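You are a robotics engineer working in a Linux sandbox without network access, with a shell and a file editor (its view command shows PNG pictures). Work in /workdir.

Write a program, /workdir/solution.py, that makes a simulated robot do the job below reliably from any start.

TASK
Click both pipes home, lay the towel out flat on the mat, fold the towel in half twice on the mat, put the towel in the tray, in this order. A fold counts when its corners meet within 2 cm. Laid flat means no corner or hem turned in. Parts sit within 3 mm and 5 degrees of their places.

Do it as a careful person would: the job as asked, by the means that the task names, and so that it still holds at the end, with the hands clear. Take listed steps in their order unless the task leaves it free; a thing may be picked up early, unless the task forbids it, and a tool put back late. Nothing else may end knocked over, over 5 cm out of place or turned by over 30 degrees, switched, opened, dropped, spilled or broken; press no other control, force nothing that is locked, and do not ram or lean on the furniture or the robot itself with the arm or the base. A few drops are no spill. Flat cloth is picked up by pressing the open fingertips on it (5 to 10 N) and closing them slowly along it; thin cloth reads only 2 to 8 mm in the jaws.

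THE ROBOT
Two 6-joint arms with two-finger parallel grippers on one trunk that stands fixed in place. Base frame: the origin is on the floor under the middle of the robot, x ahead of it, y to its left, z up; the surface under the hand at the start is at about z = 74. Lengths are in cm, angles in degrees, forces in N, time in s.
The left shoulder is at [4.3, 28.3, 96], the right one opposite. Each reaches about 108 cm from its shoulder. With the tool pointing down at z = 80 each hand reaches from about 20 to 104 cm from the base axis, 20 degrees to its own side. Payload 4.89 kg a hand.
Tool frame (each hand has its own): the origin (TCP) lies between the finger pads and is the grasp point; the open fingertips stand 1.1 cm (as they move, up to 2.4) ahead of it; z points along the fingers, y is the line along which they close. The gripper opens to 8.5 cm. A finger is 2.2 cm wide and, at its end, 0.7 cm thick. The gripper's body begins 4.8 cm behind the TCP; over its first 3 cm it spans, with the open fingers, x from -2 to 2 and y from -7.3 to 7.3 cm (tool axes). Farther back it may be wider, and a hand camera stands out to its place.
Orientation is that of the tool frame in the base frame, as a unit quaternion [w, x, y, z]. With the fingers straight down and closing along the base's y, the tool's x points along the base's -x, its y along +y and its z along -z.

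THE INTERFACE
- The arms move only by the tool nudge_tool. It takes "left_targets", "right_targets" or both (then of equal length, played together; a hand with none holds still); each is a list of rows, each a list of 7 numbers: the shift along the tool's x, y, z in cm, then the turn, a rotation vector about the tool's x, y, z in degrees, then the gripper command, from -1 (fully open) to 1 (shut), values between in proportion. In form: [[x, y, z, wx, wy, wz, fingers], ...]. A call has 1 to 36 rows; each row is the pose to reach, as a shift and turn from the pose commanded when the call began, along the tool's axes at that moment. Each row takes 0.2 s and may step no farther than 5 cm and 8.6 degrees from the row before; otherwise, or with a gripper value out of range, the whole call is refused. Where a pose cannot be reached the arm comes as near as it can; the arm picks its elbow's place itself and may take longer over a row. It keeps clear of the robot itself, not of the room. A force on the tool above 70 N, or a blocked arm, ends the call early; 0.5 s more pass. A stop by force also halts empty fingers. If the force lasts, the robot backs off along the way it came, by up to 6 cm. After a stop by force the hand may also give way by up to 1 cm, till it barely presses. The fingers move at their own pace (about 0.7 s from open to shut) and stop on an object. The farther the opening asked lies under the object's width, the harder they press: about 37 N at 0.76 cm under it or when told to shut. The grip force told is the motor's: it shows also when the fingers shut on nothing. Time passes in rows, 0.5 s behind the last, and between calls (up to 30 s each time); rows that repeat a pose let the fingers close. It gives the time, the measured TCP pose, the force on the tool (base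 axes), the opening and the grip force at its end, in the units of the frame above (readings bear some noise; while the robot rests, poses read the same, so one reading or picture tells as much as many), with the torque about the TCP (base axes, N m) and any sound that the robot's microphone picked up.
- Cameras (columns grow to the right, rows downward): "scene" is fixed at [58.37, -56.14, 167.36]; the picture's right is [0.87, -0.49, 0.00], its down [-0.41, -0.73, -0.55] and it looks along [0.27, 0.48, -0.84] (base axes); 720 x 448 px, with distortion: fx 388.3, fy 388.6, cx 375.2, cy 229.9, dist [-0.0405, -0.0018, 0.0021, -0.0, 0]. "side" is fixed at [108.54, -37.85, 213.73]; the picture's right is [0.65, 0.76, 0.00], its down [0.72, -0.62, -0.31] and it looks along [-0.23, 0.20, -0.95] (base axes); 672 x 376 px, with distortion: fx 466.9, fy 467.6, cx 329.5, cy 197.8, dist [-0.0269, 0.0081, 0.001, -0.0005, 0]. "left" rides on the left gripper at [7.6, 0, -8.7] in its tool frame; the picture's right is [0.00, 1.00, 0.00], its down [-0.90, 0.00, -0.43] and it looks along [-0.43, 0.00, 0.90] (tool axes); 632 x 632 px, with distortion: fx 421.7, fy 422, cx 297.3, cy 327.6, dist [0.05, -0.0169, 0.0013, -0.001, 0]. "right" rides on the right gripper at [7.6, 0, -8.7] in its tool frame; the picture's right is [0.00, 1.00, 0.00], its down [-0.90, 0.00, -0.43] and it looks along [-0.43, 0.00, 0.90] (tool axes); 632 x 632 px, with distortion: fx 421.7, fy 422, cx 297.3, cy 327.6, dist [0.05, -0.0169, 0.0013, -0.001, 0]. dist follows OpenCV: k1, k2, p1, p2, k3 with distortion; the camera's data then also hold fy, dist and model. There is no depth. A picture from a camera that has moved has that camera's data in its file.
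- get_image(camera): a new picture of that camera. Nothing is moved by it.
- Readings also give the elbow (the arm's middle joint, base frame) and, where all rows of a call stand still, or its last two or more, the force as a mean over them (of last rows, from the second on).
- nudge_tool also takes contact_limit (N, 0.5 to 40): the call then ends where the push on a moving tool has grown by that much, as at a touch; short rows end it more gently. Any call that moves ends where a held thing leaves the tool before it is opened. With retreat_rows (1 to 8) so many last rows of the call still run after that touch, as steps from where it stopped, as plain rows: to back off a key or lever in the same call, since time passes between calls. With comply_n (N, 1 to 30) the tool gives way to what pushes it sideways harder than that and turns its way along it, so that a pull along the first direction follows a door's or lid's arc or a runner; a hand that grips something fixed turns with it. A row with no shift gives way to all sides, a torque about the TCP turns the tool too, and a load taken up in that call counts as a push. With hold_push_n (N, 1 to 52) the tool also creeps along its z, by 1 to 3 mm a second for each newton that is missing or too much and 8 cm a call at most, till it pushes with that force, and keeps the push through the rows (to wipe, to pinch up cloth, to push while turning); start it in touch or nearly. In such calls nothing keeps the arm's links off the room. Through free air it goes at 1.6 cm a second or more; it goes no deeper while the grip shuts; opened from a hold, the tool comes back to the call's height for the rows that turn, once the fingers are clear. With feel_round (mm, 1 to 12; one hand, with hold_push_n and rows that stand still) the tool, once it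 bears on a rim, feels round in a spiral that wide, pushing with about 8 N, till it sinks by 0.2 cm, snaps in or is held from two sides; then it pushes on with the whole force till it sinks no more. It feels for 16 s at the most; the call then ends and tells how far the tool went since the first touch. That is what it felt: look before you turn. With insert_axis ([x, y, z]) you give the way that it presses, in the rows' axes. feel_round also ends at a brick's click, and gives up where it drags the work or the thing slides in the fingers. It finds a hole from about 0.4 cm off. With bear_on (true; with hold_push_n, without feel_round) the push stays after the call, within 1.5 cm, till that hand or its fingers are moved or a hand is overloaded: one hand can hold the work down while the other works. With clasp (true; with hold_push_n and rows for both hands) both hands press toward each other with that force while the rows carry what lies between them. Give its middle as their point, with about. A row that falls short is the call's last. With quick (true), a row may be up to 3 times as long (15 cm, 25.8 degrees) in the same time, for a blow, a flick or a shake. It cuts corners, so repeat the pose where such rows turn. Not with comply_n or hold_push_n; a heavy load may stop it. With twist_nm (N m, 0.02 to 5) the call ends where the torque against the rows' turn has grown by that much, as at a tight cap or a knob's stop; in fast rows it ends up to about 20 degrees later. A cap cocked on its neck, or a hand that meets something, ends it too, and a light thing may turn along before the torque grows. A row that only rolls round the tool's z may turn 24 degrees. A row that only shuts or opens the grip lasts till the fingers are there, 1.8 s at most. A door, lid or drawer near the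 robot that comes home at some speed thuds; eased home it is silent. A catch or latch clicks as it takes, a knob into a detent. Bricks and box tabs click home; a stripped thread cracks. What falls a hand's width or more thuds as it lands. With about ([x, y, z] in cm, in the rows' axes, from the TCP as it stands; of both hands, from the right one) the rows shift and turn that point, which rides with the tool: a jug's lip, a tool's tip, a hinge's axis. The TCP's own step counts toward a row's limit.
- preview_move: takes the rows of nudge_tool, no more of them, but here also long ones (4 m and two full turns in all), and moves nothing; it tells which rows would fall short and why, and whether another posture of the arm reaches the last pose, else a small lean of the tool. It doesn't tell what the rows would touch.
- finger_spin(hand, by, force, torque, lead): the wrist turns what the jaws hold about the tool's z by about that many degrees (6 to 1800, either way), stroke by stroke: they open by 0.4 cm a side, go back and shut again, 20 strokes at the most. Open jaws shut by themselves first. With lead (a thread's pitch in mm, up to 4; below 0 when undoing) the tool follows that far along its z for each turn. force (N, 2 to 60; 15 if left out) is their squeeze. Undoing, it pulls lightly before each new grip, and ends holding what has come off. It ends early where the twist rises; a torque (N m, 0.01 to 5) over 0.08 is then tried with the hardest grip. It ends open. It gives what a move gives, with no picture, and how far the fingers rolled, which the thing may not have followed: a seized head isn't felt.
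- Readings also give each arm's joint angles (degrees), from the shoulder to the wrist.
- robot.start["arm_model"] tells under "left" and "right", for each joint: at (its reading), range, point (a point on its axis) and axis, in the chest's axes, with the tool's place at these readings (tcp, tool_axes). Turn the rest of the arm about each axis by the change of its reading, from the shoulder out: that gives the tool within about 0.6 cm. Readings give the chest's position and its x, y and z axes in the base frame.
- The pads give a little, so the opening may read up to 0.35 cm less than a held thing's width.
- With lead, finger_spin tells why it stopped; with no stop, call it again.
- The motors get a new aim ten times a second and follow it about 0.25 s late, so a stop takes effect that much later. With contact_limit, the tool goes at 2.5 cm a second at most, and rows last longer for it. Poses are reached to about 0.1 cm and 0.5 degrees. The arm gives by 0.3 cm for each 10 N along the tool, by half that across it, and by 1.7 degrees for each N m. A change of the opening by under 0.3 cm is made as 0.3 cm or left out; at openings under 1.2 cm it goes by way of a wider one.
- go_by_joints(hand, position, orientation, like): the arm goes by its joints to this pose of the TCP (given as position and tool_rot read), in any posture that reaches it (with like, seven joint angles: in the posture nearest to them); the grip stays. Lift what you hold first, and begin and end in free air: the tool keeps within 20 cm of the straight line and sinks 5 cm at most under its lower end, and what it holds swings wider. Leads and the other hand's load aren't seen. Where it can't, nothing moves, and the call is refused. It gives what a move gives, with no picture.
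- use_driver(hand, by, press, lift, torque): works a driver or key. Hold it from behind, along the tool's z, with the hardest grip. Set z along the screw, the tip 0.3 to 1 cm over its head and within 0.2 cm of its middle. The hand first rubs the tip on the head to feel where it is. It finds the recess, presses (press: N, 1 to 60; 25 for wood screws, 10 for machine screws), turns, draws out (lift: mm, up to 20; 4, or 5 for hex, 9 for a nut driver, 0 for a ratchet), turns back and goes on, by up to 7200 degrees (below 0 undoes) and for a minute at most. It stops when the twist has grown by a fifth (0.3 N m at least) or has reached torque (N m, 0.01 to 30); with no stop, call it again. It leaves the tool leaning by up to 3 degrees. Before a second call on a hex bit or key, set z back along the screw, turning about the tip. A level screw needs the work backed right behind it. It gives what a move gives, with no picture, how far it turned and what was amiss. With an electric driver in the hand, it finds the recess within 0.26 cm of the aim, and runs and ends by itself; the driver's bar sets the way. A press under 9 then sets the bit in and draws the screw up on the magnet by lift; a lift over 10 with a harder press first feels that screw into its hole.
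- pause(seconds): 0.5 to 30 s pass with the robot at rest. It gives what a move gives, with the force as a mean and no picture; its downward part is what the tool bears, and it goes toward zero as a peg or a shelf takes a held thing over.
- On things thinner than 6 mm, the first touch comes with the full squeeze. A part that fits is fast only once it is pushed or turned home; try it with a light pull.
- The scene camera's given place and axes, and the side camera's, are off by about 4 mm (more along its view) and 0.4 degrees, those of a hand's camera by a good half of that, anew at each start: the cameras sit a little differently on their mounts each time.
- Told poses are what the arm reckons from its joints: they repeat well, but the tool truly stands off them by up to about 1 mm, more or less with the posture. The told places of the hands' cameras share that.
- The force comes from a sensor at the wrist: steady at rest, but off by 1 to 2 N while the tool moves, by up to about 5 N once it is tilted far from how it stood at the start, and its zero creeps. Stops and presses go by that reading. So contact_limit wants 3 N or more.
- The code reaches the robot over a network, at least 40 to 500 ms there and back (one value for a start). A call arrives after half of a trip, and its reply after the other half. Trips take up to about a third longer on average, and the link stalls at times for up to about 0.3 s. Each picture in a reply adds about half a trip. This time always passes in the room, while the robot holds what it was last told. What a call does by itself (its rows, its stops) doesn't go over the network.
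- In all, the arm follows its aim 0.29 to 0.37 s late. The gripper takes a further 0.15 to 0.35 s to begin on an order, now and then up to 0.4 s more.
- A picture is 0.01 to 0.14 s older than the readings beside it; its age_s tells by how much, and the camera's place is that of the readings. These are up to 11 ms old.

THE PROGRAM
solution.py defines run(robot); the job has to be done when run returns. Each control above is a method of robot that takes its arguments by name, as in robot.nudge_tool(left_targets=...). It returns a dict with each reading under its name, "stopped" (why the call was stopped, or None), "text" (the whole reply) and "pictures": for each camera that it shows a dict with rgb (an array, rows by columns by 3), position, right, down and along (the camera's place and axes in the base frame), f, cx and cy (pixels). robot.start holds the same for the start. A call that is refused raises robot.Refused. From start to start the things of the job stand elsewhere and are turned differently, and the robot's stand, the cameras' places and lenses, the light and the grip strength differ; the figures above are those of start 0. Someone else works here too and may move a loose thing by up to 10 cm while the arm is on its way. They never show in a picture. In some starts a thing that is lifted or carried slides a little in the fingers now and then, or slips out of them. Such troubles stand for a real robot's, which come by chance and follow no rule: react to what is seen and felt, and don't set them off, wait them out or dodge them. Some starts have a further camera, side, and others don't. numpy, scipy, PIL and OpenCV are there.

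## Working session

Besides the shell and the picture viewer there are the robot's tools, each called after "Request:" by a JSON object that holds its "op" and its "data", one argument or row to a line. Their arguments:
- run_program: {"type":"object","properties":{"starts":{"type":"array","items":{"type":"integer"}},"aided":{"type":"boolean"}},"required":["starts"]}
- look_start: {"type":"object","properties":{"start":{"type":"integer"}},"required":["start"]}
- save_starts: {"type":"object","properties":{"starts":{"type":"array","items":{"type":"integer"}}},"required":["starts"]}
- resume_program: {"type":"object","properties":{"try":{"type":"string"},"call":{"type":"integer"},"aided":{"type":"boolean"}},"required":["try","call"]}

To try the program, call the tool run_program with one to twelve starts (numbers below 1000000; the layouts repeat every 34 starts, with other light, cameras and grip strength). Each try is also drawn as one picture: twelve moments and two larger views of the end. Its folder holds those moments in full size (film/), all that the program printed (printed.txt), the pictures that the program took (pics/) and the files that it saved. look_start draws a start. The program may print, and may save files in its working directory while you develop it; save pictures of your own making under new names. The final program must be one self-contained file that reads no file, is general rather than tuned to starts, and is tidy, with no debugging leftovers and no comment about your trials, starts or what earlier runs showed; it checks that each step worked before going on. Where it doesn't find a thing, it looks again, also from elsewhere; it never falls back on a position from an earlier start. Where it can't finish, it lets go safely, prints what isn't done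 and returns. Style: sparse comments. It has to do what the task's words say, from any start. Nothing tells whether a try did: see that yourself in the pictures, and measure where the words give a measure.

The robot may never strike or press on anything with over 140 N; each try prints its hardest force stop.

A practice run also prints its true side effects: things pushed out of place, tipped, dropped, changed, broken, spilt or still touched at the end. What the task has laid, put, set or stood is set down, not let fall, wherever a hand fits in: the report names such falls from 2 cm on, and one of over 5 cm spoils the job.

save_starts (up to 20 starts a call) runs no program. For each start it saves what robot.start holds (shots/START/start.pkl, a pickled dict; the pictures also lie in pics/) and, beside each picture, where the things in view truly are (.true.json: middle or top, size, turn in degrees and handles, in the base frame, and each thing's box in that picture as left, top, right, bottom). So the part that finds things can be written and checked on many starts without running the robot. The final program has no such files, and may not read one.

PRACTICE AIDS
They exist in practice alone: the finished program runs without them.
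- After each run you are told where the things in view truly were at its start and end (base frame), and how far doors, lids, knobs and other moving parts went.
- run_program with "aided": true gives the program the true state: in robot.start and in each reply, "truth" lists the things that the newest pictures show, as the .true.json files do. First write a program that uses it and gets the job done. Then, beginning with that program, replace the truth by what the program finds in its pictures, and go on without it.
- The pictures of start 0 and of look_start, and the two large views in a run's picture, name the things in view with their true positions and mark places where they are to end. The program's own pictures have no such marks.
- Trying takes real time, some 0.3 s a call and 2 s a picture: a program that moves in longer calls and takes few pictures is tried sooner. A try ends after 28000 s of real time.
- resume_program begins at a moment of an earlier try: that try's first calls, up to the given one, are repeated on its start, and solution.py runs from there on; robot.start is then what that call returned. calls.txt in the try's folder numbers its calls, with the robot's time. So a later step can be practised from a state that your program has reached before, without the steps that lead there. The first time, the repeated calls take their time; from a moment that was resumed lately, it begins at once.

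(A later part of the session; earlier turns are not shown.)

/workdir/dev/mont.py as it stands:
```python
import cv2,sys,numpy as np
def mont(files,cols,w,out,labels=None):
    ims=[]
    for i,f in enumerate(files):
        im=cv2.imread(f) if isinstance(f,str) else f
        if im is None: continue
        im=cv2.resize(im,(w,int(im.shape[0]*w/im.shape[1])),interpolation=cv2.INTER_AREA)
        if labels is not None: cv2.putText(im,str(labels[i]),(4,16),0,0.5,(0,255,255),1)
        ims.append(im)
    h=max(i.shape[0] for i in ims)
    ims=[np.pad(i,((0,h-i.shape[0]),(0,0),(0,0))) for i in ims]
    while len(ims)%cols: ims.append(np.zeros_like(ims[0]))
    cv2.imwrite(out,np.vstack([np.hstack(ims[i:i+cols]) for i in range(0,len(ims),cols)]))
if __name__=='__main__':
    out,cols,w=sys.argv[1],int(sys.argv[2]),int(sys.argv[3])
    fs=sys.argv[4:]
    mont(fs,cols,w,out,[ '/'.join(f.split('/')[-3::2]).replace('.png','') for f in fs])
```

```bash
cd /workdir; cat src/d_shape.py src/f_main.py; cat dev/x5.py dev/x4.py dev/x_c2.py dev/x_common.py dev/hook.py dev/b.sh dev/mk.sh
```

```text
# ---------------------------------------------------------------- the towel's outline

SPACING = .1
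BRINK_MARGIN = .6


def fit_line(points):
    dx, dy, x, y = cv2.fitLine(np.float32(points), cv2.DIST_HUBER, .1, .01, .01).ravel().astype(float)
    return np.array([x, y]), np.array([dx, dy])


def crossing(first, second):
    (p, u), (q, v) = first, second
    return p + u * np.linalg.lstsq(np.column_stack([u, -v]), q - p, rcond=None)[0][0]


class Corner:
    """A right angle in the outline. edge[hand] leads to the corner that the other hand would take."""

    def __init__(self, index, at, edge):
        self.index, self.at, self.edge = index, at, edge
        self.run, self.blue, self.doubt = {}, {}, 0.


class Shape:
    """The towel's outline on a level plane, counter-clockwise."""

    def __init__(self, view, outline, z):
        self.view, self.z = view, z
        inside = cv2.drawContours(np.zeros(view.light.shape, np.uint8), [outline.astype(np.int32)], 0, 1, -1) > 0
        blueness = view.tint[..., 1]
        self.blue = inside & (blueness > np.median(blueness[inside]) + .04)
        ridges = cv2.morphologyEx(blueness, cv2.MORPH_TOPHAT, np.ones((21, 21), np.uint8))
        self.striped = float(opened(self.blue & (ridges > .06), 3)[inside].mean())
        self.burnt = float(view.burnt[inside].mean())
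        self.white = float(view.shows['white'][inside].mean())
        cut = view.cut_off(outline)
        points = view.places(gaussian_filter1d(outline, 1.2, axis=0, mode='wrap'), z)
        if cv2.contourArea(np.float32(points), oriented=True) < 0:
            points, cut = points[::-1], cut[::-1]
        along = np.concatenate([[0], np.cumsum(np.linalg.norm(np.diff(points, axis=0), axis=1))])
        steps = np.arange(0, along[-1], SPACING)
        self.points = np.column_stack([np.interp(steps, along, column) for column in points.T])
        self.cut = np.interp(steps, along, cut) > 0
        self.area = cv2.contourArea(np.float32(self.points))
        self.middle = (self.points.min(0) + self.points.max(0)) / 2
        self.whole = self.cut.mean() < .02

    def stretch(self, index, start, end):
        steps = np.arange(round(start / SPACING), round(end / SPACING), 1 if end > start else -1)
        return self.points[(index + steps) % len(self.points)]

    def corners(self):
        back, ahead = (np.roll(self.points, k, 0) - self.points for k in (18, -18))
        inner = np.degrees(np.arctan2(ahead[:, 0] * back[:, 1] - ahead[:, 1] * back[:, 0], np.sum(ahead * back, 1))) % 360
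        sharpest = (inner == minimum_filter1d(inner, 31, mode='wrap')) & (inner < 125)
        found = []
        for index in np.flatnonzero(sharpest & ~maximum_filter1d(self.cut, 31, mode='wrap')):
            lines = {hand: fit_line(self.stretch(index, .4 * SIDE[hand], 2.6 * SIDE[hand])) for hand in HANDS}
            at = crossing(*lines.values())
            edge = {hand: way * np.sign((point - at) @ way) for hand, (point, way) in lines.items()}
            if abs(edge['left'] @ edge['right']) > .42 or length(at - self.points[index]) > .55:
                continue
            found.append(self.describe(Corner(index, at, edge)))
        return found

    def blue_share(self, corner, hand, alongs, inwards):
        places = [at_height(corner.at + a * corner.edge[hand] + i * corner.edge[OTHER[hand]], self.z)
                  for a in alongs for i in inwards]
        return float(np.mean(np.nan_to_num(self.view.sample(self.blue, places))))

    def describe(self, corner):
        for hand, way in corner.edge.items():
            onward = self.stretch(corner.index, 0, TOWEL * SIDE[hand])
            bend = np.abs((onward[15:] - onward[:-15]) @ left_of(way)) > .6
            corner.run[hand] = SPACING * (15 + (np.argmax(bend) if bend.any() else len(bend)))
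            corner.blue[hand] = self.blue_share(corner, hand, np.arange(1, 2.6, .2), (.15, .3)) > .25
        patch = np.arange(1, 2.5, .15)
        corner.doubt = 25 * abs(corner.edge['left'] @ corner.edge['right']) + 30 * self.blue_share(corner, 'left', patch, patch)
        return corner

    def neighbours(self):
        """Pairs of corners that seem to share a hem, the likeliest first."""
        corners, ranked = self.corners(), []
        for left in corners:
            for right in corners:
                hem = (right.index - left.index) % len(self.points) * SPACING
                if length(left.at - right.at) < 9 or hem > 1.25 * TOWEL:
                    continue
                ways = np.diff(self.stretch(left.index, 1, hem - 1)[::10], axis=0)
                winding = sum(max(abs(wrap(angle_of(b) - angle_of(a))) - 8, 0) for a, b in zip(ways, ways[1:]))
                shown = sum(min(run, 6) for c in (left, right) for run in c.run.values())
                rank = (min(hem, 2 * TOWEL - hem) + shown - winding / 15 - left.doubt - right.doubt
                        - 12 * (left.blue['left'] != right.blue['right']))
                print('   pair', left.at.round(1), right.at.round(1), 'hem', round(hem), 'wind', round(winding), 'doubt', round(left.doubt), round(right.doubt), 'rank', round(rank))
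                ranked.append((rank, {'left': left, 'right': right}))
        return [pair for _, pair in sorted(ranked, key=lambda item: -item[0])]

    def quad(self):
        """The corners of the four-sided figure that fits best, counter-clockwise from the near left."""
        corners = cv2.boxPoints(cv2.minAreaRect(np.float32(self.points))).astype(float)
        corners = corners[np.argsort([wrap(angle_of(c - corners.mean(0)) - 270) for c in corners])]
        for _ in range(3):
            lines = []
            for start, end in zip(corners, np.roll(corners, -1, 0)):
                way, offsets = unit(end - start), self.points - start
                near = (np.abs(offsets @ left_of(way)) < 2.5) & (np.abs(offsets @ way / length(end - start) - .5) < .42)
                lines.append(fit_line(self.points[near]) if near.sum() > 20 else (start, way))
            corners = np.array([crossing(lines[i - 1], lines[i]) for i in range(4)])
        return corners

    def strays(self, quad):
        """How far the outline falls short of the figure, and how far it stands out of it."""
        figure = np.float32(quad)
        outside = max(-cv2.pointPolygonTest(figure, tuple(map(float, p)), True) for p in self.points[::3])
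        border = np.vstack([np.linspace(a, b, 30) for a, b in zip(quad, np.roll(quad, -1, 0))])
        short = max(-cv2.pointPolygonTest(np.float32(self.points), tuple(map(float, p)), True) for p in border)
        return short, outside


def sides_of(quad):
    return np.linalg.norm(np.roll(quad, -1, 0) - quad, axis=1)


def find_towel(view, z, basin, brink):
    """The white thing with blue lines that lies within reach, outside the tray."""
    middle, angle = basin
    tray = [at_height(middle + along * heading(angle) + across * heading(angle + 90), level)
            for along in np.linspace(-11.7, 17.5, 8) for across in (-11.6, 11.6) for level in (TABLE, TRAY_RIM)]
    cloth = (view.shows['white'] | view.shows['blue']) & ~view.hidden & ~view.silhouette(tray)
    if brink:
        rows, columns = np.nonzero(cloth)
        cloth[rows, columns] = (view.places(np.column_stack([columns, rows]), TABLE) - brink[0]) @ brink[1] > BRINK_MARGIN
    cloth = opened(cloth, 5)
    found = []
    for outline in outlines(cv2.erode(cloth.astype(np.uint8), np.ones((3, 3), np.uint8)), 1500):
        shape = Shape(view, outline, z)
        print('   blob', np.round(shape.middle, 1), round(shape.area), round(shape.striped, 3), round(shape.white, 2), shape.whole)
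        if ((shape.striped > .015 or shape.burnt > .3) and shape.white > .7
                and 20 < shape.area < 1.3 * TOWEL ** 2 and 55 < shape.middle[0] < 100):
            found.append(shape)
    return max(found, key=lambda shape: shape.area ** .5 * max(shape.striped, .015), default=None)


def find_mat(view):
    outline = max(outlines(opened(view.shows['mat'] & ~view.hidden, 7), 5000), key=len, default=None)
    if outline is not None:
        middle, size, _ = cv2.minAreaRect(np.float32(view.places(outline, MAT)))
        if min(size) > TOWEL + 4 and view.cut_off(outline).mean() < .15:
            return np.array(middle)


def find_brink(view, mat):
    """A point on the table's front edge, where the brown ends, and the way from there onto the table."""
    xs, points = mat[0] - MAT_SIZE / 2 - np.arange(.5, 10, .05), []
    for y in mat[1] + np.arange(-19, 20, 1):
        red = view.sample(view.tint[..., 0], [(x, y, TABLE) for x in xs])
        drop = np.nan_to_num(red[:-10] - red[10:])
        if drop.max() > .15:
            points.append((xs[5:-5][drop > .8 * drop.max()].mean(), y))
    points = np.array([p for p in points if abs(p[0] - np.median([x for x, _ in points])) < 1])
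    if len(points) > 12:
        point, way = fit_line(points)
        return point, left_of(way) * -np.sign(way[1])


# ---------------------------------------------------------------- the job

def run(robot):
    arms = Arms(robot)
    eyes = Eyes(robot, arms)
    fitter, folder = PipeFitter(arms, eyes), Folder(arms, eyes)
    basin = None
    try:
        arms.lift_clear(100)
        arms.go('left', PARK['left'], rest=0)
        basin = fitter.run()
        folder.run(basin)
    except (GiveUp, robot.Refused) as reason:
        steps = {'click both pipes home': basin is not None, 'lay the towel out flat': folder.stage >= FLAT,
                 'fold it twice': folder.stage >= SQUARE, 'put it in the tray': False}
        say(f'Stopped: {reason}. Not done: {", ".join(step for step, done in steps.items() if not done)}.')
        if basin is not None:
            folder.put_down()
    arms.lift_clear(95)
def run(robot):
    arms, eyes, f = setup(robot, '079_start119')
    carry = f.carry
    def spy(*way, **o):
        ok = carry(*way, **o)
        if arms.pose['left'].tip[2] > 100: f.eyes.look('right'); robot.get_image(camera='scene')
        return ok
    f.carry = spy
    f.lay_out(0); f.put_down(); f.survey(); f.measure(TOWEL, TOWEL, 1)
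def fold2(f):
    f.sight_brink()
    for i in range(4):
        f.survey()
        if (q := f.ready(TOWEL, TOWEL / 2, 1.6)) is not None: f.slide_to_brink(q)
        elif (q := f.overhanging()) is not None: f.fold_again(q); f.put_down()
        else: break
    f.top_offset(f.shape.quad())

def run(robot):
    v = [(2.2,), (2.6,)][variant() % 2]
    Folder.OVERHANG, = v; print('# V', v)
    f = to_strip_x(robot)
    if f: fold2(f)
def to_strip_x(robot):
    arms = Arms(robot); eyes = Eyes(robot, arms); f = Folder(arms, eyes); f.basin = (np.array([73.1, -32.8]), 0.)
    arms.lift_clear(100); arms.move(PARK); pf = PipeFitter(arms, eyes); so, lo, _ = pf.survey(); pf.calibrate(np.mean(so + lo, 0)); f.survey()
    for a in range(3):
        f.lay_out(a); f.put_down(); f.survey(); q = f.smooth()
        if q is not None: break
    else: return None
    f.fold_once(q)
    return f

def scoop2(f, poses, way, newtons, tilt, lift, shut_rows=4, step=.35):
    arms = f.arms
    f.press(poses, newtons)
    gap = max(pose.gap for pose in poses.values())
    steps = [(g, gap - max(g, .6)) for g in [*np.arange(gap - step, 1.25, -step), *[0] * shut_rows]]
    rows = {hand: [arms.pose[hand].but(gap=g, shift=at_height(shut / 2 * way, 0), lean=tilt * shut / (gap - .6) * way) for g, shut in steps] for hand in poses}
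    arms.play(rows, hold_push_n=newtons, insert_axis=arms.downward(poses))
    lifted = arms.move({hand: arms.pose[hand].but(shift=lift, gap=0) for hand in poses}, step=.9)
    for hand in poses: arms.adopt(hand)
    return lifted and f.holds(poses)

def cyc(f, name, depth, gap, newtons, lean, tilt, inset=(2.2, 2.2), pitch=(25, 0)):
    arms = f.arms
    f.survey(); quad = f.measure(TOWEL, TOWEL / 2, 1.3); C0 = truth(f)
    if quad is None or length(C0[1] - C0[2]) > 1.6: print('# strip spoiled'); return False
    near, far = quad[:2].mean(0), quad[2:].mean(0)
    way, first = unit(far - near), angle_of(quad[0] - quad[1]) - 90
    near = near + (inset[1] - inset[0]) / 2 * left_of(way)
    poses = pair(near + (depth - gap / 2) * way, MAT + .1, first, length(quad[0] - quad[1]) - sum(inset), pitch, lean, gap)
    wide = {hand: pose.but(shift=at_height(4 * unit(pose.tip[:2] - poses[OTHER[hand]].tip[:2]), 13)) for hand, pose in poses.items()}
    arms.move(reachable(wide), reachable(each(poses, shift=(0, 0, 6))))
    held = scoop2(f, poses, heading(first), newtons, tilt, at_height(2.5 * way, 3.5))
    w0 = [arms.width(h) for h in HANDS]; span = f.held_span()
    held = held and f.carry(pair(near + 9.4 * way, MAT + 8.5, first, span, pitch, 5), step=1.8)
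    C = truth(f); both = min(C[1, 2], C[2, 2]) > 80.5 and length(C[1] - C[2]) < 3
    tip = arms.pose['right'].tip
    res = 'OK' if both and held else 'MISS' if held else 'LOST'
    info = f'pre {(C0[2] - C0[1])[:2].round(1)} hem {(C0[1, 0] - quad[1][0]):.1f} w {w0} top {(C[1] - tip).round(1)} bot {(C[2] - tip).round(1)}'
    if res == 'OK':
        ok = f.carry(pair(far - 13.3 * way, MAT + 10.4, first, span, (27, 5)), pair(far - 7.8 * way, MAT + 8, first, span, (28, 10), -4), pair(far - 4.5 * way, MAT + 5.5, first, span, (28, 10), -6), step=1.8)
        C = truth(f); info += f' end {(C[2] - C[1]).round(1)} {(C[1] - arms.pose["right"].tip).round(1)}'
        if not ok or length(C[1] - C[2]) > 3: res = 'LATE'
        f.carry(pair(far - 12 * way, MAT + 10, first, span, pitch), pair(near + 9.4 * way, MAT + 8, first, span, pitch, 5), step=2.5, rest=0)
    print('# CYC', name, res, info)
    back = np.clip(63.2 - near[0], -1.5, 1.)
    arms.move(*[each(poses, shift=at_height(ahead * way, rise), gap=0) for ahead, rise in ((5, 4.5), (gap / 2 + .8, 1.6))], step=1.5)
    f.unhand(-way, 3)
    return True

def setup(robot, name=None):
    arms = Arms(robot); eyes = Eyes(robot, arms)
    for l in open(f'/workdir/runs/{name}/log.txt') if name else []:
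        if l.startswith('mount'): eyes.mount['right'] = np.array(l.split('[')[1].split(']')[0].split(), float)
    f = Folder(arms, eyes); f.basin = (np.array([73.1, -32.8]), 0.); f.mat = np.array([79., 1.7]); f.survey()
    return arms, eyes, f
def variant():
    import fcntl
    with open('/workdir/dev/variant', 'r+') as h:
        fcntl.flock(h, fcntl.LOCK_EX); n = int(h.read() or 0); h.seek(0); h.write(str(n + 1)); h.flush()
    return n

def fold2b(f, q, insets, depth=4.6, newtons=12, endlean=60, z=2.2, opening=3.5, pitch=(25, 0), bias=0.):
    """far -> near; insets: {hand: distance from the open (right) edge}"""
    arms = f.arms; gap = depth + .7
    near, far = q[:2].mean(0), q[2:].mean(0); way = unit(near - far); across = left_of(-way); mid = (near + far) / 2
    width = length(q[3] - q[2]); R = length(far - near) / 2 - depth
    PT = dict(zip(HANDS, pitch))
    def at(c, rise, lean, gap=0):
        return {h: Pose.down(at_height(c + (i - width / 2) * across, MAT + rise), angle_of(-way) - 90 * SIDE[h], PT[h], gap).but(lean=lean * way) for h, i in insets.items()}
    P = at(far + (depth - gap / 2) * way, .1, 4, gap)
    print('spare', {h: round(spare_reach(h, p), 1) for h, p in P.items()})
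    arms.move(reachable({h: p.but(shift=(0, 4 * SIDE[h], 13)) for h, p in P.items()}), reachable(each(P, shift=(0, 0, 6))))
    f.pinch(P, newtons, way, 4, at_height(2.5 * way, 3.5)); f.eyes.look('right')
    f.carry(at(mid - .35 * R * way, .72 * R, -5), step=1.8); f.eyes.look('right')
    f.carry(at(mid + .15 * R * way, .86 * R, -.4 * endlean), at(mid + .6 * R * way, .66 * R, -.75 * endlean), at(mid + (R - .8 + bias) * way, 4, -endlean), step=1.8); f.eyes.look('right')
    f.carry(at(mid + (R + bias) * way, z, -endlean), step=1.5)
    up = at_height(-way * np.cos(np.radians(endlean)), np.sin(np.radians(endlean)))
    arms.move({h: arms.pose[h].but(gap=opening, shift=(opening / 2 - .3) * up) for h in P}, rows=4, rest=2); f.eyes.look('right'); arms.show('open')
    arms.move(*[{h: arms.pose[h].but(shift=at_height(a * way, r)) for h in P} for a, r in ((4, 1.5), (7, 6))], step=1.2, rest=0); f.eyes.look('right')

def fold1y(f, quad, x=83.8):
    left, right = (quad[0] + quad[3]) / 2, (quad[1] + quad[2]) / 2
    middle, angle, gap = (left + right) / 2, angle_of(left - right) - 90, 4
    poses = pair(middle, MAT + .1, angle, length(left - right) - 4, gap=gap)
    f.approach(quad, poses); f.pinch(poses, 7)
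    span, leg = f.held_span(), (TOWEL - gap) / 2
    start = np.array([x, f.mat[1]])
    f.carry(pair(middle, MAT + leg + 3, angle, span), pair(start, MAT + leg + 3, 0, span, lean=28), step=2.2, rest=2)
    f.drag_down(start, 20, 0, span, (0, 0), leg, MAT, 42); f.let_go(1.5)

def fold2y(f, q, inset=6, depth=4.6, newtons=12, endlean=60, z=2.2, opening=3.5, bias=0., lean0=4, tilt=4, out=((4, 1.5), (7, 6)), looks=True):
    """left -> right with the right hand; inset from the open (far) edge"""
    arms = f.arms; gap = depth + .7; h = 'right'
    look = lambda: looks and f.eyes.look(h)
    src = q[3] + inset * unit(q[0] - q[3]); dst = q[2] + inset * unit(q[1] - q[2]); way = unit(dst - src); mid = (src + dst) / 2
    R = length(dst - src) / 2 - depth
    first, last = angle_of(q[3] - q[0]), angle_of(q[2] - q[1])
    at = lambda c, rise, lean, yaw=last, gap=0: {h: Pose.down(at_height(c, MAT + rise), yaw, 0, gap).but(lean=lean * way)}
    P = at(src + (depth - gap / 2) * way, .1, lean0, first, gap)
    print('spare', {h: round(spare_reach(h, p), 1) for h, p in P.items()})
    arms.move(reachable(each(P, shift=(0, 0, 13))), reachable(each(P, shift=(0, 0, 6))))
    f.pinch(P, newtons, way, tilt, at_height(2.5 * way, 3.5))
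    f.carry(at(mid - .35 * R * way, .72 * R, -5, first), step=1.8); look()
    f.carry(at(mid + .15 * R * way, .86 * R, -.4 * endlean), at(mid + .6 * R * way, .66 * R, -.75 * endlean), at(mid + (R - .8 + bias) * way, 4, -endlean), at(mid + (R + bias) * way, z, -endlean), step=1.8); look()
    up = at_height(-way * np.cos(np.radians(endlean)), np.sin(np.radians(endlean)))
    arms.move({h: arms.pose[h].but(gap=opening, shift=(opening / 2 - .3) * up)}, rows=4, rest=2); look(); arms.show('open')
    arms.move(*[{h: arms.pose[h].but(shift=at_height(a * way, r))} for a, r in out], step=1.2, rest=0); look()

def flip(f, h, hem, way, yaw, d, course, newtons, lift=(2.5, 3.5)):
    """course: (gap, lean) rows; the inner fingertip stays put"""
    arms = f.arms; gap, lean0 = course[0]
    P = Pose.down(at_height(hem + (d - gap / 2) * way, MAT + .1), yaw, 0, gap).but(lean=lean0 * way)
    arms.move(reachable({h: P.raised(9)}), rest=0)
    f.press({h: P}, newtons)
    p = arms.pose[h]
    inner = lambda g, l: max(g, .5) / 2 * at_height(np.cos(np.radians(l)) * way, np.sin(np.radians(l)))
    rows = [p.but(gap=g, lean=(l - lean0) * way, shift=inner(gap, lean0) - inner(g, l)) for g, l in course[1:]]
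    arms.play({h: rows}, hold_push_n=newtons, insert_axis=arms.downward([h]))
    arms.move({h: arms.pose[h].but(shift=at_height(lift[0] * way, lift[1]), gap=0)}, step=.9)
    arms.adopt(h); arms.show('lifted')

def ramp(*keys):
    rows = [keys[0]]
    for (g0, l0), (g1, l1) in zip(keys, keys[1:]):
        n = int(max(np.ceil(abs(g1 - g0) / .36), np.ceil(abs(l1 - l0) / 5), 1))
        rows += [(g0 + (g1 - g0) * (i + 1) / n, l0 + (l1 - l0) * (i + 1) / n) for i in range(n)]
    return rows + [(0, keys[-1][1])] * 3

def trial(f, d, course, newtons, inset=7):
    arms = f.arms; h = 'right'
    f.survey(); q = f.shape.quad()
    src = q[3] + inset * unit(q[0] - q[3]); dst = q[2] + inset * unit(q[1] - q[2]); way = unit(dst - src); yaw = angle_of(q[3] - q[0])
    at = lambda s, rise, lean, gap=0: {h: Pose.down(at_height(src + s * way, MAT + rise), yaw, 0, gap).but(lean=lean * way)}
    flip(f, h, src, way, yaw, d, course, newtons)
    f.carry(at(11, 7.5, -10), step=1.8); f.eyes.look(h); print('src', src.round(1))
    f.carry(at(5, 4.5, 10), at(1.5, 1.5, 25), step=1.8); f.let_go(3.5, [h])

def truth(f, h='right'):
    f.eyes.look(h)
    return next((np.array(t['own_corners']) for t in f.eyes.last.get('truth', []) if t['name'] == 'towel'), None)

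def stopflip(f, h, hem, way, yaw, d, stop, newtons, rise):
    arms = f.arms; gap = d + .7
    P = Pose.down(at_height(hem + (d - gap / 2) * way, MAT + .1), yaw, 0, gap).but(lean=4 * way)
    arms.move(reachable({h: P.raised(9)}), rest=0); f.press({h: P}, newtons); p = arms.pose[h]
    rows = [p.but(gap=g, lean=2 * (gap - g) / (gap - stop) * way, shift=at_height((gap - g) / 2 * way, 0)) for g in np.linspace(gap, stop, int((gap - stop) / .35) + 1)[1:]]
    arms.play({h: rows}, hold_push_n=newtons, insert_axis=arms.downward([h]))
    arms.move({h: arms.pose[h].raised(rise)}, rest=1)
    arms.move({h: arms.pose[h].but(gap=0)}, rest=0)
    arms.move({h: arms.pose[h].but(shift=at_height(2.5 * way, 3.5), gap=0)}, step=.9); arms.adopt(h)

def cycle(f, name, grab, inset=7, release=False):
    arms = f.arms; h = 'right'
    f.survey(); q = f.measure(TOWEL, TOWEL / 2, 1.3)
    if q is None or q[3][1] > 20: print('# strip spoiled'); return False
    src = q[3] + inset * unit(q[0] - q[3]); dst = q[2] + inset * unit(q[1] - q[2]); way = unit(dst - src); yaw = angle_of(q[3] - q[0])
    L = length(dst - src)
    at = lambda s, rise, lean, gap=0: {h: Pose.down(at_height(src + s * way, MAT + rise), yaw, 0, gap).but(lean=lean * way)}
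    grab(f, h, src, way, yaw)
    f.carry(at(11, 7.5, -10), step=1.8); C = truth(f)
    both = min(C[0, 2], C[3, 2]) > 78.5 and length(C[0] - C[3]) < 4.5
    if not both: print('#', name, 'MISS', C[0], C[3])
    else:
        f.carry(at(17.5, 9.3, -18), at(23, 7, -28), at(L - 3, 4.2, -35), at(L - 2.2, 3, -35), step=1.8); C = truth(f)
        if release:
            up = at_height(-way * .82, .57)
            arms.move({h: arms.pose[h].but(gap=3.5, shift=1.45 * up)}, rows=4, rest=2)
            arms.move(*[{h: arms.pose[h].but(shift=at_height(a * way, r))} for a, r in ((4, 1.5), (7, 6))], step=1.2, rest=0)
            f.survey(); C = truth(f); print('#', name, 'REL', (C[[2, 0, 3]] - C[1]).round(1).tolist()); return True
        print('#', name, 'OK', (C[[2, 0, 3]] - C[1]).round(1).tolist(), 'w', arms.width(h))
        f.carry(at(23, 7, -28), at(17.5, 9.3, -18), at(11, 7.5, -5), step=2.5, rest=0)
    f.carry(at(6, 4.5, 10), at(2.6, 1.5, 25), step=1.8); f.let_go(4, [h])
    return True

def to_strip(robot):
    arms = Arms(robot); eyes = Eyes(robot, arms); f = Folder(arms, eyes); f.basin = (np.array([73.1, -32.8]), 0.)
    arms.lift_clear(100); arms.move(PARK); f.survey(); f.look_over(f.mat); f.survey()
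    f.lay_out(0); f.survey(); q = f.smooth()
    q = q + 0
    fold1y(f, q)
    return f

def _show(s, tag=''):
    l = s.reply
    print(tag, 't', l['clock'], *[f"| {h[0]} {np.round(s.actual(h).tip,2).tolist()} F{l[h+'_wrist_force']} w{l[h+'_width']}" for h in HANDS if s.pose[h].tip[2] < 97], l.get('heard') or '', l.get('stopped') or '')
Arms.show = _show
_look = Eyes.look
_seen = {}
def _spy(self, hand):
    get = self.robot.get_image
    class R:
        def get_image(_, **k):
            r = get(**k); self.last = r; return r
    real, self.robot = self.robot, R()
    try: v = _look(self, hand)
    finally: self.robot = real
    out = []; n = {}
    for t in self.last.get('truth', []):
        n[t['name']] = n.get(t['name'], 0) + 1
        if t['name'] == 'towel':
            C = np.array(t['own_corners']); d = (t['own_corners'], 'top', t['top_z'], 'D', [round(length(C[i] - C[j]), 1) for i, j in ((0,1),(1,2),(2,3),(3,0),(0,2),(1,3))])
        else: d = (t.get('centre') or t.get('top'), t.get('tilt'), t.get('yaw'))
        key = (t['name'], str(d))
        if key not in _seen: out.append(f"{t['name']} {d}")
        _seen[key] = 1
    if out: print('      TRUTH', self.arms.reply['clock'], ' ; '.join(out))
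    return v
Eyes.look = _spy
_play = Arms.play
def _play2(self, rows, **o):
    t0 = self.reply['clock']
    ok = _play(self, rows, **o)
    if 'hold_push_n' in o and len(next(iter(rows.values()))) > 6:
        odd = [l for l in self.reply['text'].split('\n') if not l.startswith(('left_', 'right_', 'clock', 'chest')) and l.strip()]
        print('   PUSHROWS', len(next(iter(rows.values()))), 'dt', round(self.reply['clock'] - t0, 1), {h: (np.round(self.actual(h).tip - p[-1].tip, 2).tolist(), self.width(h), self.force(h).tolist()) for h, p in rows.items()}, odd)
    if not ok and 'as much as was asked' not in str(self.reply['stopped']): print('   NOT ARRIVED', self.reply['clock'], self.reply['stopped'], {h: np.round(self.actual(h).tip - p[-1].tip, 1).tolist() for h, p in rows.items()})
    if not ok and not self.reply["stopped"]: print("   TEXT", self.reply["text"][:400].replace("\n", " | "))
    if self.reply.get('heard'): print('   HEARD', self.reply['clock'], self.reply['heard'])
    return ok
Arms.play = _play2
#!/bin/bash
cd /workdir; dev/mk.sh ${2:-2400} src/[a-y]_*.py dev/hook.py $1
#!/bin/bash
# usage: mk.sh seconds files...
w=$1; shift
( echo "WATCH=$w"; cat /workdir/dev/dog.py; cat "$@" ) > /workdir/solution.py
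python3 -m py_compile /workdir/solution.py && ! grep -n "while " /workdir/solution.py | grep -v '#' | grep -E "^\s*[0-9]+:\s*while "
```

```bash
cd /workdir; cat src/c_pipes.py; cat dev/dog.py dev/s.py dev/s2.py dev/cr.py dev/pk.py dev/at.py; ls runs | tail -20
```

```text
# ---------------------------------------------------------------- pipes

class Worker:
    def __init__(self, arms, eyes):
        self.arms, self.eyes = arms, eyes

    def view_from(self, hand, pose):
        self.arms.go(hand, in_reach(hand, pose))
        return self.eyes.look(hand)


class PipeFitter(Worker):
    HAND = 'right'
    LOOKOUTS = [(74, -22, 104), (76, -42, 104), (76, 0, 106), (86, -30, 108), (64, -30, 106)]
    GRIP_HEIGHT = PIPE_TOP - 1.9
    GAP = 4.4

    def survey(self):
        """Empty sockets, loose pipes and pipes that stand in a socket."""
        self.arms.lift_clear(86)
        sockets, loose, placed = [], [], []
        for place in self.LOOKOUTS:
            view = self.view_from(self.HAND, Pose.down(place))
            if not view:
                continue
            sockets += [s for s in view.sockets() if nearest(sockets, s, 3) is None]
            for pipe in view.pipes():
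                if nearest(loose + placed, pipe, 2) is None:
                    (placed if view.in_socket(pipe) else loose).append(pipe)
            if len(sockets) + len(placed) >= 2 and len(loose) + len(placed) >= 2:
                break
        print('survey', np.round(sockets, 2).tolist(), np.round(loose, 2).tolist(), np.round(placed, 2).tolist())
        return sockets, loose, placed

    def calibrate(self, middle):
        spots = [(-45, 10), (0, 15), (45, 10)]
        views = [self.view_from(self.HAND, Pose.down(at_height(middle, PIPE_TOP + rise), yaw)) for yaw, rise in spots]
        self.eyes.calibrate(self.HAND, views)
        print('mount', np.round(self.eyes.mount[self.HAND], 2))

    def grip_pose(self, pipe):
        options = [Pose.down(at_height(pipe, self.GRIP_HEIGHT), 0, pitch, self.GAP) for pitch in range(0, 36, 3)]
        pose = next((p for p in options if spare_reach(self.HAND, p.raised(6)) > 1.5), options[-1])
        return pose.but(shift=at_height(.9 * pose.along[:2], 1.1 * length(pose.along[:2])))

    def take(self, pipe):
        """Takes an upright pipe; gives the way from the fingertips to its top, or None."""
        arms, hand = self.arms, self.HAND
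        way = [self.grip_pose(pipe).raised(10)]
        for _ in range(4):
            arms.go(hand, *way, self.grip_pose(pipe).raised(5))
            seen = nearest(self.eyes.look(hand).pipes(), pipe, 3)
            print(' pipe', np.round(pipe, 2), None if seen is None else np.round(seen, 2))
            if seen is None:
                return None
            moved, pipe, way = length(seen - pipe), seen, []
            if moved < .8:
                break
        grip = self.grip_pose(pipe)
        arms.settle(hand, grip.raised(3), grip, step=1.5)
        offset = at_height(pipe, PIPE_TOP) - arms.actual(hand).tip
        arms.go(hand, grip.but(gap=0), rest=2)
        arms.show('gripped')
        arms.go(hand, grip.but(gap=0).raised(2), grip.but(gap=0).raised(5.5), step=1.2)
        arms.show('lifted')
        if abs(arms.width(hand) - 2 * PIPE_RADIUS) > .4:
            arms.go(hand, arms.pose[hand].but(gap=self.GAP), rest=2)
            return None
        return offset * (1, 0, 1)

    def insert(self, socket, offset):
        """Carries the held pipe to the socket and presses it home; tells whether it clicked."""
        arms, hand = self.arms, self.HAND
        held = arms.pose[hand]
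        over = lambda place, rise: held.but(tip=at_height(place, PIPE_TOP + rise) - offset)
        for _ in range(4):
            arms.go(hand, over(socket + (3, 0), 5.5), step=2.5)
            seen = nearest(self.eyes.look(hand).sockets(), socket, 4)
            print(' socket', np.round(socket, 2), None if seen is None else np.round(seen, 2))
            if seen is None:
                return False
            moved, socket = length(seen - socket), seen
            if moved < .8:
                break
        arms.settle(hand, over(socket, 5), over(socket, 2.1), step=2)
        self.eyes.look(hand)
        arms.show('over')
        clicks = arms.clicks
        arms.go(hand, over(socket, -.6), step=.4, rest=0, contact_limit=5)
        arms.show('touch')
        if arms.actual(hand).tip[2] > over(socket, .6).tip[2]:
            arms.push([hand], 10, feel_round=5)
            arms.show('felt')
        for newtons in (15, 25, 35):
            if arms.clicks > clicks:
                break
            arms.push([hand], newtons, rows=5)
            arms.show('pushed')
        arms.go(hand, arms.pose[hand].but(gap=self.GAP), rest=2)
        arms.go(hand, arms.pose[hand].raised(7), step=2)
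        return arms.clicks > clicks

    def press_home(self, pipe):
        """Presses on a pipe that stands in its socket; tells whether it sits at its full depth."""
        arms, hand = self.arms, self.HAND
        top = Pose.down(at_height(pipe, PIPE_TOP), gap=0)
        arms.go(hand, top.raised(8).but(gap=self.GAP))
        pipe = nearest(self.eyes.look(hand).pipes(), pipe, 2)
        if pipe is None:
            return False
        top = top.but(tip=at_height(pipe, PIPE_TOP))
        arms.go(hand, top.raised(8), top.raised(3), rest=2)
        arms.go(hand, top.raised(-1), step=.4, rest=0, contact_limit=5)
        clicks = arms.clicks
        arms.push([hand], 35, rows=6)
        arms.show('pressed home')
        home = arms.clicks > clicks or arms.actual(hand).tip[2] < PIPE_TOP - .05
        arms.go(hand, arms.pose[hand].raised(7), step=2)
        return home

    def run(self):
        """Clicks both pipes home; gives the place of the tray's basin."""
        sockets, loose, placed = self.survey()
        if sockets:
            self.calibrate(np.mean(sockets + loose, 0))
        home = set()
        for _ in range(8):
            basin = basin_of(sockets + placed)
            if basin is None:
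                raise GiveUp('the sockets of the tray are not in sight')
            side = lambda place: bool((place - basin[0]) @ heading(basin[1] + 90) > 0)
            home &= {side(pipe) for pipe in placed}
            unsure = [pipe for pipe in placed if side(pipe) not in home]
            if len(home) == 2:
                return basin
            if unsure:
                place = unsure[0]
                clicked = self.press_home(place)
            elif sockets and loose:
                place = max(sockets, key=lambda socket: socket[1])
                offset = self.take(max(loose, key=lambda pipe: pipe[1]))
                clicked = offset is not None and self.insert(place, offset)
            else:
                raise GiveUp('no upright pipe is in sight')
            if clicked:
                home.add(side(place))
            sockets, loose, placed = self.survey()
        raise GiveUp('a pipe does not click home')
import os, threading
def _bark():
    say('WATCHDOG', flush=True); os._exit(3)
_dog = threading.Timer(WATCH, _bark); _dog.daemon = True; _dog.start()
import builtins
_log = open('log.txt', 'w', buffering=1)
say = builtins.print
def print(*a, **k): builtins.print(*a, file=_log)
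"""Short summary of the towel stages of a run: s.py 036"""
import sys,glob,re,ast,numpy as np
for d in sorted(glob.glob(f'/workdir/runs/{sys.argv[1]}_start*')):
    if len(sys.argv)>2 and d.split('start')[-1] not in sys.argv[2:]: continue
    out=[]; C=None; stage=0
    for l in open(d+'/log.txt'):
        m=re.search(r"towel \((\[\[.*?\]\])",l)
        if m: C=np.array(ast.literal_eval(m.group(1)))
        if m:
            D=[np.linalg.norm(C[i]-C[j]) for i,j in ((0,1),(1,2),(2,3),(3,0),(0,2),(1,3))]
        if l.startswith('measure'):
            a=float(l.split('area')[1]); st=re.search(r'strays \[(.*?)\]',l).group(1)
            if a>700: t=f'flat(d{D[4]-D[5]:.1f} s{st})'
            elif a>380: t=f'strip({D[1]:.1f},{D[3]:.1f} dx{C[2,0]-C[1,0]:.1f} dy{C[2,1]-C[1,1]:.1f})'
            elif max(D)>20: t='heap'
            else: t=f'sq(max{max(D):.1f} '+' '.join(f'{v[0]:.1f},{v[1]:.1f}' for v in (C-C[3])[:3])+')'
            if not out or out[-1]!=t: out.append(t)
        if l.startswith('pinched'): out.append('w'+'/'.join(re.findall(r' w([\d.]+)',l)))
        if l.startswith('span'): out.append(l.strip())
        if l.startswith('left behind') and float(l.split()[2])>0: out.append('LB'+l.split()[2])
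        if l.startswith('lies_as') and re.search(r'\([1-9]',l): out.append(l.strip())
        if 'NOT ARR' in l: out.append(l.strip()[:130])
        if 'HEARD' in l and 'snap' not in l: out.append(l.strip()[:100])
        if l.startswith('#'): out.append(l.strip()[:100])
    print(d.split('start')[-1],*out,f'END(max{max(D):.1f})')
import sys,glob,re,ast,numpy as np
np.set_printoptions(precision=1,suppress=True,floatmode='fixed')
for d in sorted(glob.glob(f'/workdir/runs/{sys.argv[1]}_start*')):
    out=[]; C=None; on=False; tip=None
    for l in open(d+'/log.txt'):
        m=re.search(r"towel \((\[\[.*?\]\])",l)
        if m:
            C=np.array(ast.literal_eval(m.group(1)))
            if tip: out.append(f'grip {C[2]-C[1]}'); tip=None
        if on and l.startswith('pinched'): tip=True
        if l.startswith('measure') and C is not None:
            a=float(l.split('area')[1]); q=np.array(ast.literal_eval(l[8:l.index(' sides')]))
            if 320<a<500: on=True; t=f'pre {(C[2]-C[1])[:2]}' if a>400 else f'droop {74-C[1,2]:.1f}/{74-C[2,2]:.1f}'
            elif a<=320 and on:
                D=max(np.linalg.norm(a-b) for a in C for b in C); t=f'SQ {D:.1f} L {C[3,0]-q[1,0]:.1f} '+' '.join(str(v) for v in (C-C[3])[:3])+' st'+re.search(r'strays (\[.*?\])',l).group(1)
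            else: continue
            if not out or out[-1]!=t: out.append(t)
        if on and l.startswith('pinched'): out.append('w'+'/'.join(re.findall(r' w([\d.]+)',l)))
        if l.startswith('left behind') and float(l.split()[2])>0: out.append('LB'+l.split()[2])
        if l.startswith('# excess'): out.append('e'+l.split()[2]+'@'+l.split()[6])
        if 'NOT ARR' in l: out.append(l.strip()[:80])
        if l.startswith(('# V','# top','# lay out 1','# lay out 2')): out.append(l.strip()[2:40])
    print(d[-3:],*out)
import sys,ast
exec(open('/workdir/dev/off.py').read())
import warnings; warnings.simplefilter('ignore')
for d in sorted(glob.glob(f'/workdir/runs/{sys.argv[1]}_start*')):
    P=sorted(glob.glob(d+'/pics/*right.png')); log=open(d+'/log.txt').read()
    col=next(v for v in map(view,P) if v).colour
    mount=np.array(re.search(r'mount \[(.*?)\]',log).group(1).split(),float)
    T=[np.array(ast.literal_eval(m)) for m in re.findall(r"towel \((\[\[.*?\]\])",log)]; C=T[-1]
    out=[]
    for p in P[-9:]:
        v=view(p,col,0,mount)
        if not (v.hand.tip[2]<77 and v.hand.tip[0]>78): continue
        xs=np.arange(-11,-3.5,.05); r=[]
        for dy in np.arange(1.5,5,.5):
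            b=v.sample(v.tint[...,1],[(C[3,0]+x,C[3,1]+dy,MAT+1.1) for x in xs]); b=gaussian_filter1d(np.nan_to_num(b-np.nanmedian(b)),4)
            r.append(xs[b.argmax()]+7.25)
        out.append(f'{np.median(r):.1f}({np.ptp(r):.1f}) tip {v.hand.tip[0]-C[3,0]:.1f}')
    ups=[]
    for m in re.finditer(r"carried.* r (\[.*?\]).*\n +TRUTH.*towel \((\[\[.*?\]\])",log):
        t=np.array(ast.literal_eval(m.group(1))); c=np.array(ast.literal_eval(m.group(2)))
        if 84<t[2]<89 and 68<t[0]<75 and not ups: ups=[c[1]-t,c[2]-t]
    print(d[-3:],*ups,*out,'| inner',round(C[1,0]-C[3,0],1),'outer',round(C[2,0]-C[3,0],1),re.findall(r'radius ([\d.]+)',log))
"""pk.py run cols width idx,idx,... [starts]: pictures counted from the end of each try"""
import sys,glob,subprocess
fs=[]
for d in sorted(glob.glob(f'/workdir/runs/{sys.argv[1]}_start*')):
    if len(sys.argv)>5 and d.split('start')[-1] not in sys.argv[5:]: continue
    p=sorted(glob.glob(d+'/pics/*.png'))
    fs+=[p[int(i)] for i in sys.argv[4].split(',')]
subprocess.run(['python3','/workdir/dev/mont.py','/workdir/dev/m.png',sys.argv[2],sys.argv[3],*fs])
"""at.py run start: calls at which the towel was measured"""
import sys,re
d=f'/workdir/runs/{sys.argv[1]}_start{sys.argv[2]}'
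calls=[l.split() for l in open(d+'/calls.txt') if l[0].isdigit()]
t=0
for l in open(d+'/log.txt'):
    m=re.search(r'TRUTH ([\d.]+)',l)
    if m: t=float(m.group(1))
    if l.startswith('measure'):
        c=[c for c in calls if float(c[1])<=t+.01][-1]; print(sys.argv[2],'call',c[0],'area',l.split('area')[1].strip(),end='; ')
print()
079_start119
079_start120
079_start121
079_start122
079_start123
080_start129
081_start129
082_start129
083_start112
083_start113
083_start114
083_start115
083_start116
083_start117
083_start118
083_start119
083_start120
083_start121
083_start122
083_start123
```

Request:
{"op": "resume_program", "data": {
  "try": "079_start119",
  "call": 50,
  "aided": true
}}

```text
start 119: the program ran to its end; ended at 170 s after 32 calls; force stops 0; side effects: none; picture: runs/084_start119/film.png
truly, at the start (base frame, cm): overflow pipe middle [96.2, -29.9, 76.6], turned 172.0 degrees; overflow pipe middle [95.2, -36.9, 76.6], turned 172.0 degrees; towel middle [77.6, 34.7, 75.7], its own corners [[74.4, 43.0, 74.1], [81.9, 38.4, 74.1], [79.9, 20.9, 74.5], [66.4, 36.3, 74.2]], 32% lying open; mat top [79.0, 1.7, 74.3], turned -90.0 degrees; wet tray top [73.1, -32.8, 74.4], turned -90.0 degrees; tray middle [76.0, -32.8, 75.4], turned -90.0 degrees; pipe holder middle [95.7, -33.4, 74.8], turned -98.0 degrees
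truly, at the end (base frame, cm): overflow pipe middle [96.2, -29.9, 76.6], turned 172.0 degrees; overflow pipe middle [95.2, -36.9, 76.6], turned 172.0 degrees; towel middle [79.6, 1.7, 74.5], its own corners [[91.0, 16.9, 74.4], [91.5, -9.2, 75.0], [65.1, -13.5, 74.4], [66.8, 15.0, 74.4]], 90% lying open; mat top [79.0, 1.7, 74.3], turned -90.0 degrees; wet tray top [73.1, -32.8, 74.4], turned -90.0 degrees
```

```bash
cd /workdir; grep -v blob runs/084_start119/log.txt | cut -c1-260; ls runs/084_start119/pics; python3 dev/pk.py 084 3 500 -6,-5,-4,-3,-2,-1
```

```text
      TRUTH 106.4 overflow pipe ([96.2, -29.9, 76.6], 0, 172.0) ; overflow pipe ([95.2, -36.9, 76.6], 0, 172.0) ; towel ([[90.4, 16.4, 74.4], [90.6, -9.6, 74.9], [64.4, -13.1, 74.5], [64.7, 15.4, 74.5]], 'top', 76.0, 'D', [26.0, 26.4, 28.5, 25.7, 39.3, 36.0]) 
   pair [ 64.4 -13.4] [ 90.7 -12.9] hem 26 wind 0 doubt 1 5 rank 44
   pair [ 90.7 -12.9] [92.2 16.5] hem 29 wind 0 doubt 5 4 rank 44
   pair [92.2 16.5] [65.2 15.3] hem 27 wind 0 doubt 4 6 rank 41
   pair [65.2 15.3] [ 64.4 -13.4] hem 29 wind 0 doubt 6 1 rank 45
# lay out 0 pairs 2 area 777
      TRUTH 112.0 tray ([76.0, -32.8, 75.4], 0, -90.0) ; pipe holder ([95.7, -33.4, 74.8], 0, -98.0)
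 corner right [ 64.4 -13.4] (array([ 64.5, -13.2]), -7, {'left': np.float64(27.0), 'right': np.float64(15.3)})
   PUSHROWS 8 dt 7.8 {'right': ([0.04, -0.01, 0.03], 0.82, [0.23, 0.34, 6.95])} ["right joints allow a turn about the tool's z of: [150.0, -200.0]"]
pinched t 127.9 | r [66.49, -11.46, 76.18] F[0.3, 0.6, 0.7] w0.17  
      TRUTH 130.5 towel ([[90.4, 16.1, 74.4], [90.1, -10.2, 74.9], [64.0, -12.4, 76.1], [64.2, 14.8, 74.4]], 'top', 76.5, 'D', [26.3, 26.2, 27.3, 26.2, 38.9, 36.0])
 corner left [65.2 15.3] (array([64.3, 15.1]), 6, {'left': np.float64(13.5), 'right': 29.0})
   PUSHROWS 8 dt 3.6 {'left': ([-0.01, -0.04, 0.03], 0.2, [1.24, -0.52, 6.79])} ["left joints allow a turn about the tool's z of: [190.0, -150.0]"]
pinched t 141.6 | l [65.85, 13.09, 76.13] F[1.1, -2.4, -0.5] w0.2 | r [66.47, -11.42, 76.18] F[0.5, 3.2, 1.1] w0.17  
carried t 145.3  
      TRUTH 145.3 towel ([[76.9, 17.8, 81.3], [79.7, -8.3, 78.7], [77.2, -9.0, 105.4], [79.7, 12.6, 104.4]], 'top', 106.6, 'D', [26.4, 26.8, 21.8, 23.8, 36.0, 33.1])
span 23.5
carried t 152.1  
      TRUTH 152.1 towel ([[97.8, 18.7, 79.8], [100.2, -8.6, 77.9], [94.2, -10.6, 104.2], [96.7, 14.2, 103.4]], 'top', 105.8, 'D', [27.5, 27.0, 24.9, 24.1, 38.3, 34.4]) ; leaflet ([115.5, -28.3, 87.3], 0, -85.0)
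carried t 157.8 | l [67.41, 13.63, 75.4] F[0.7, 0.8, -0.2] w0.2 | r [67.45, -10.08, 75.51] F[0.4, 0.8, 1.5] w0.17  
   PUSHROWS 8 dt 2.5 {'left': ([-0.06, -0.1, -0.15], 3.46, [0.9, -3.1, 4.5]), 'right': ([0.02, 0.08, -0.22], 3.4, [0.5, 4.1, 3.2])} ["left joints allow a turn about the tool's z of: [180.0, -160.0]", "right joints allow a turn about the tool's z of: [150.0, -1
      TRUTH 169.1 towel ([[91.0, 16.9, 74.4], [91.5, -9.2, 75.0], [65.1, -13.5, 74.4], [66.8, 15.0, 74.4]], 'top', 76.0, 'D', [26.1, 26.8, 28.6, 24.3, 39.9, 34.6])
measure [[65.2, 15.6], [65.6, -13.7], [92.0, -12.4], [93.1, 16.7]] sides [29.3 26.4 29.1 28. ] diag 38.7 41.0 strays [1.3 0.4] area 788
070_right.json
070_right.png
074_right.json
074_right.png
083_left.json
083_left.png
092_right.json
092_right.png
093_scene.json
093_scene.png
096_right.json
096_right.png
097_scene.json
097_scene.png
106_right.json
106_right.png
```

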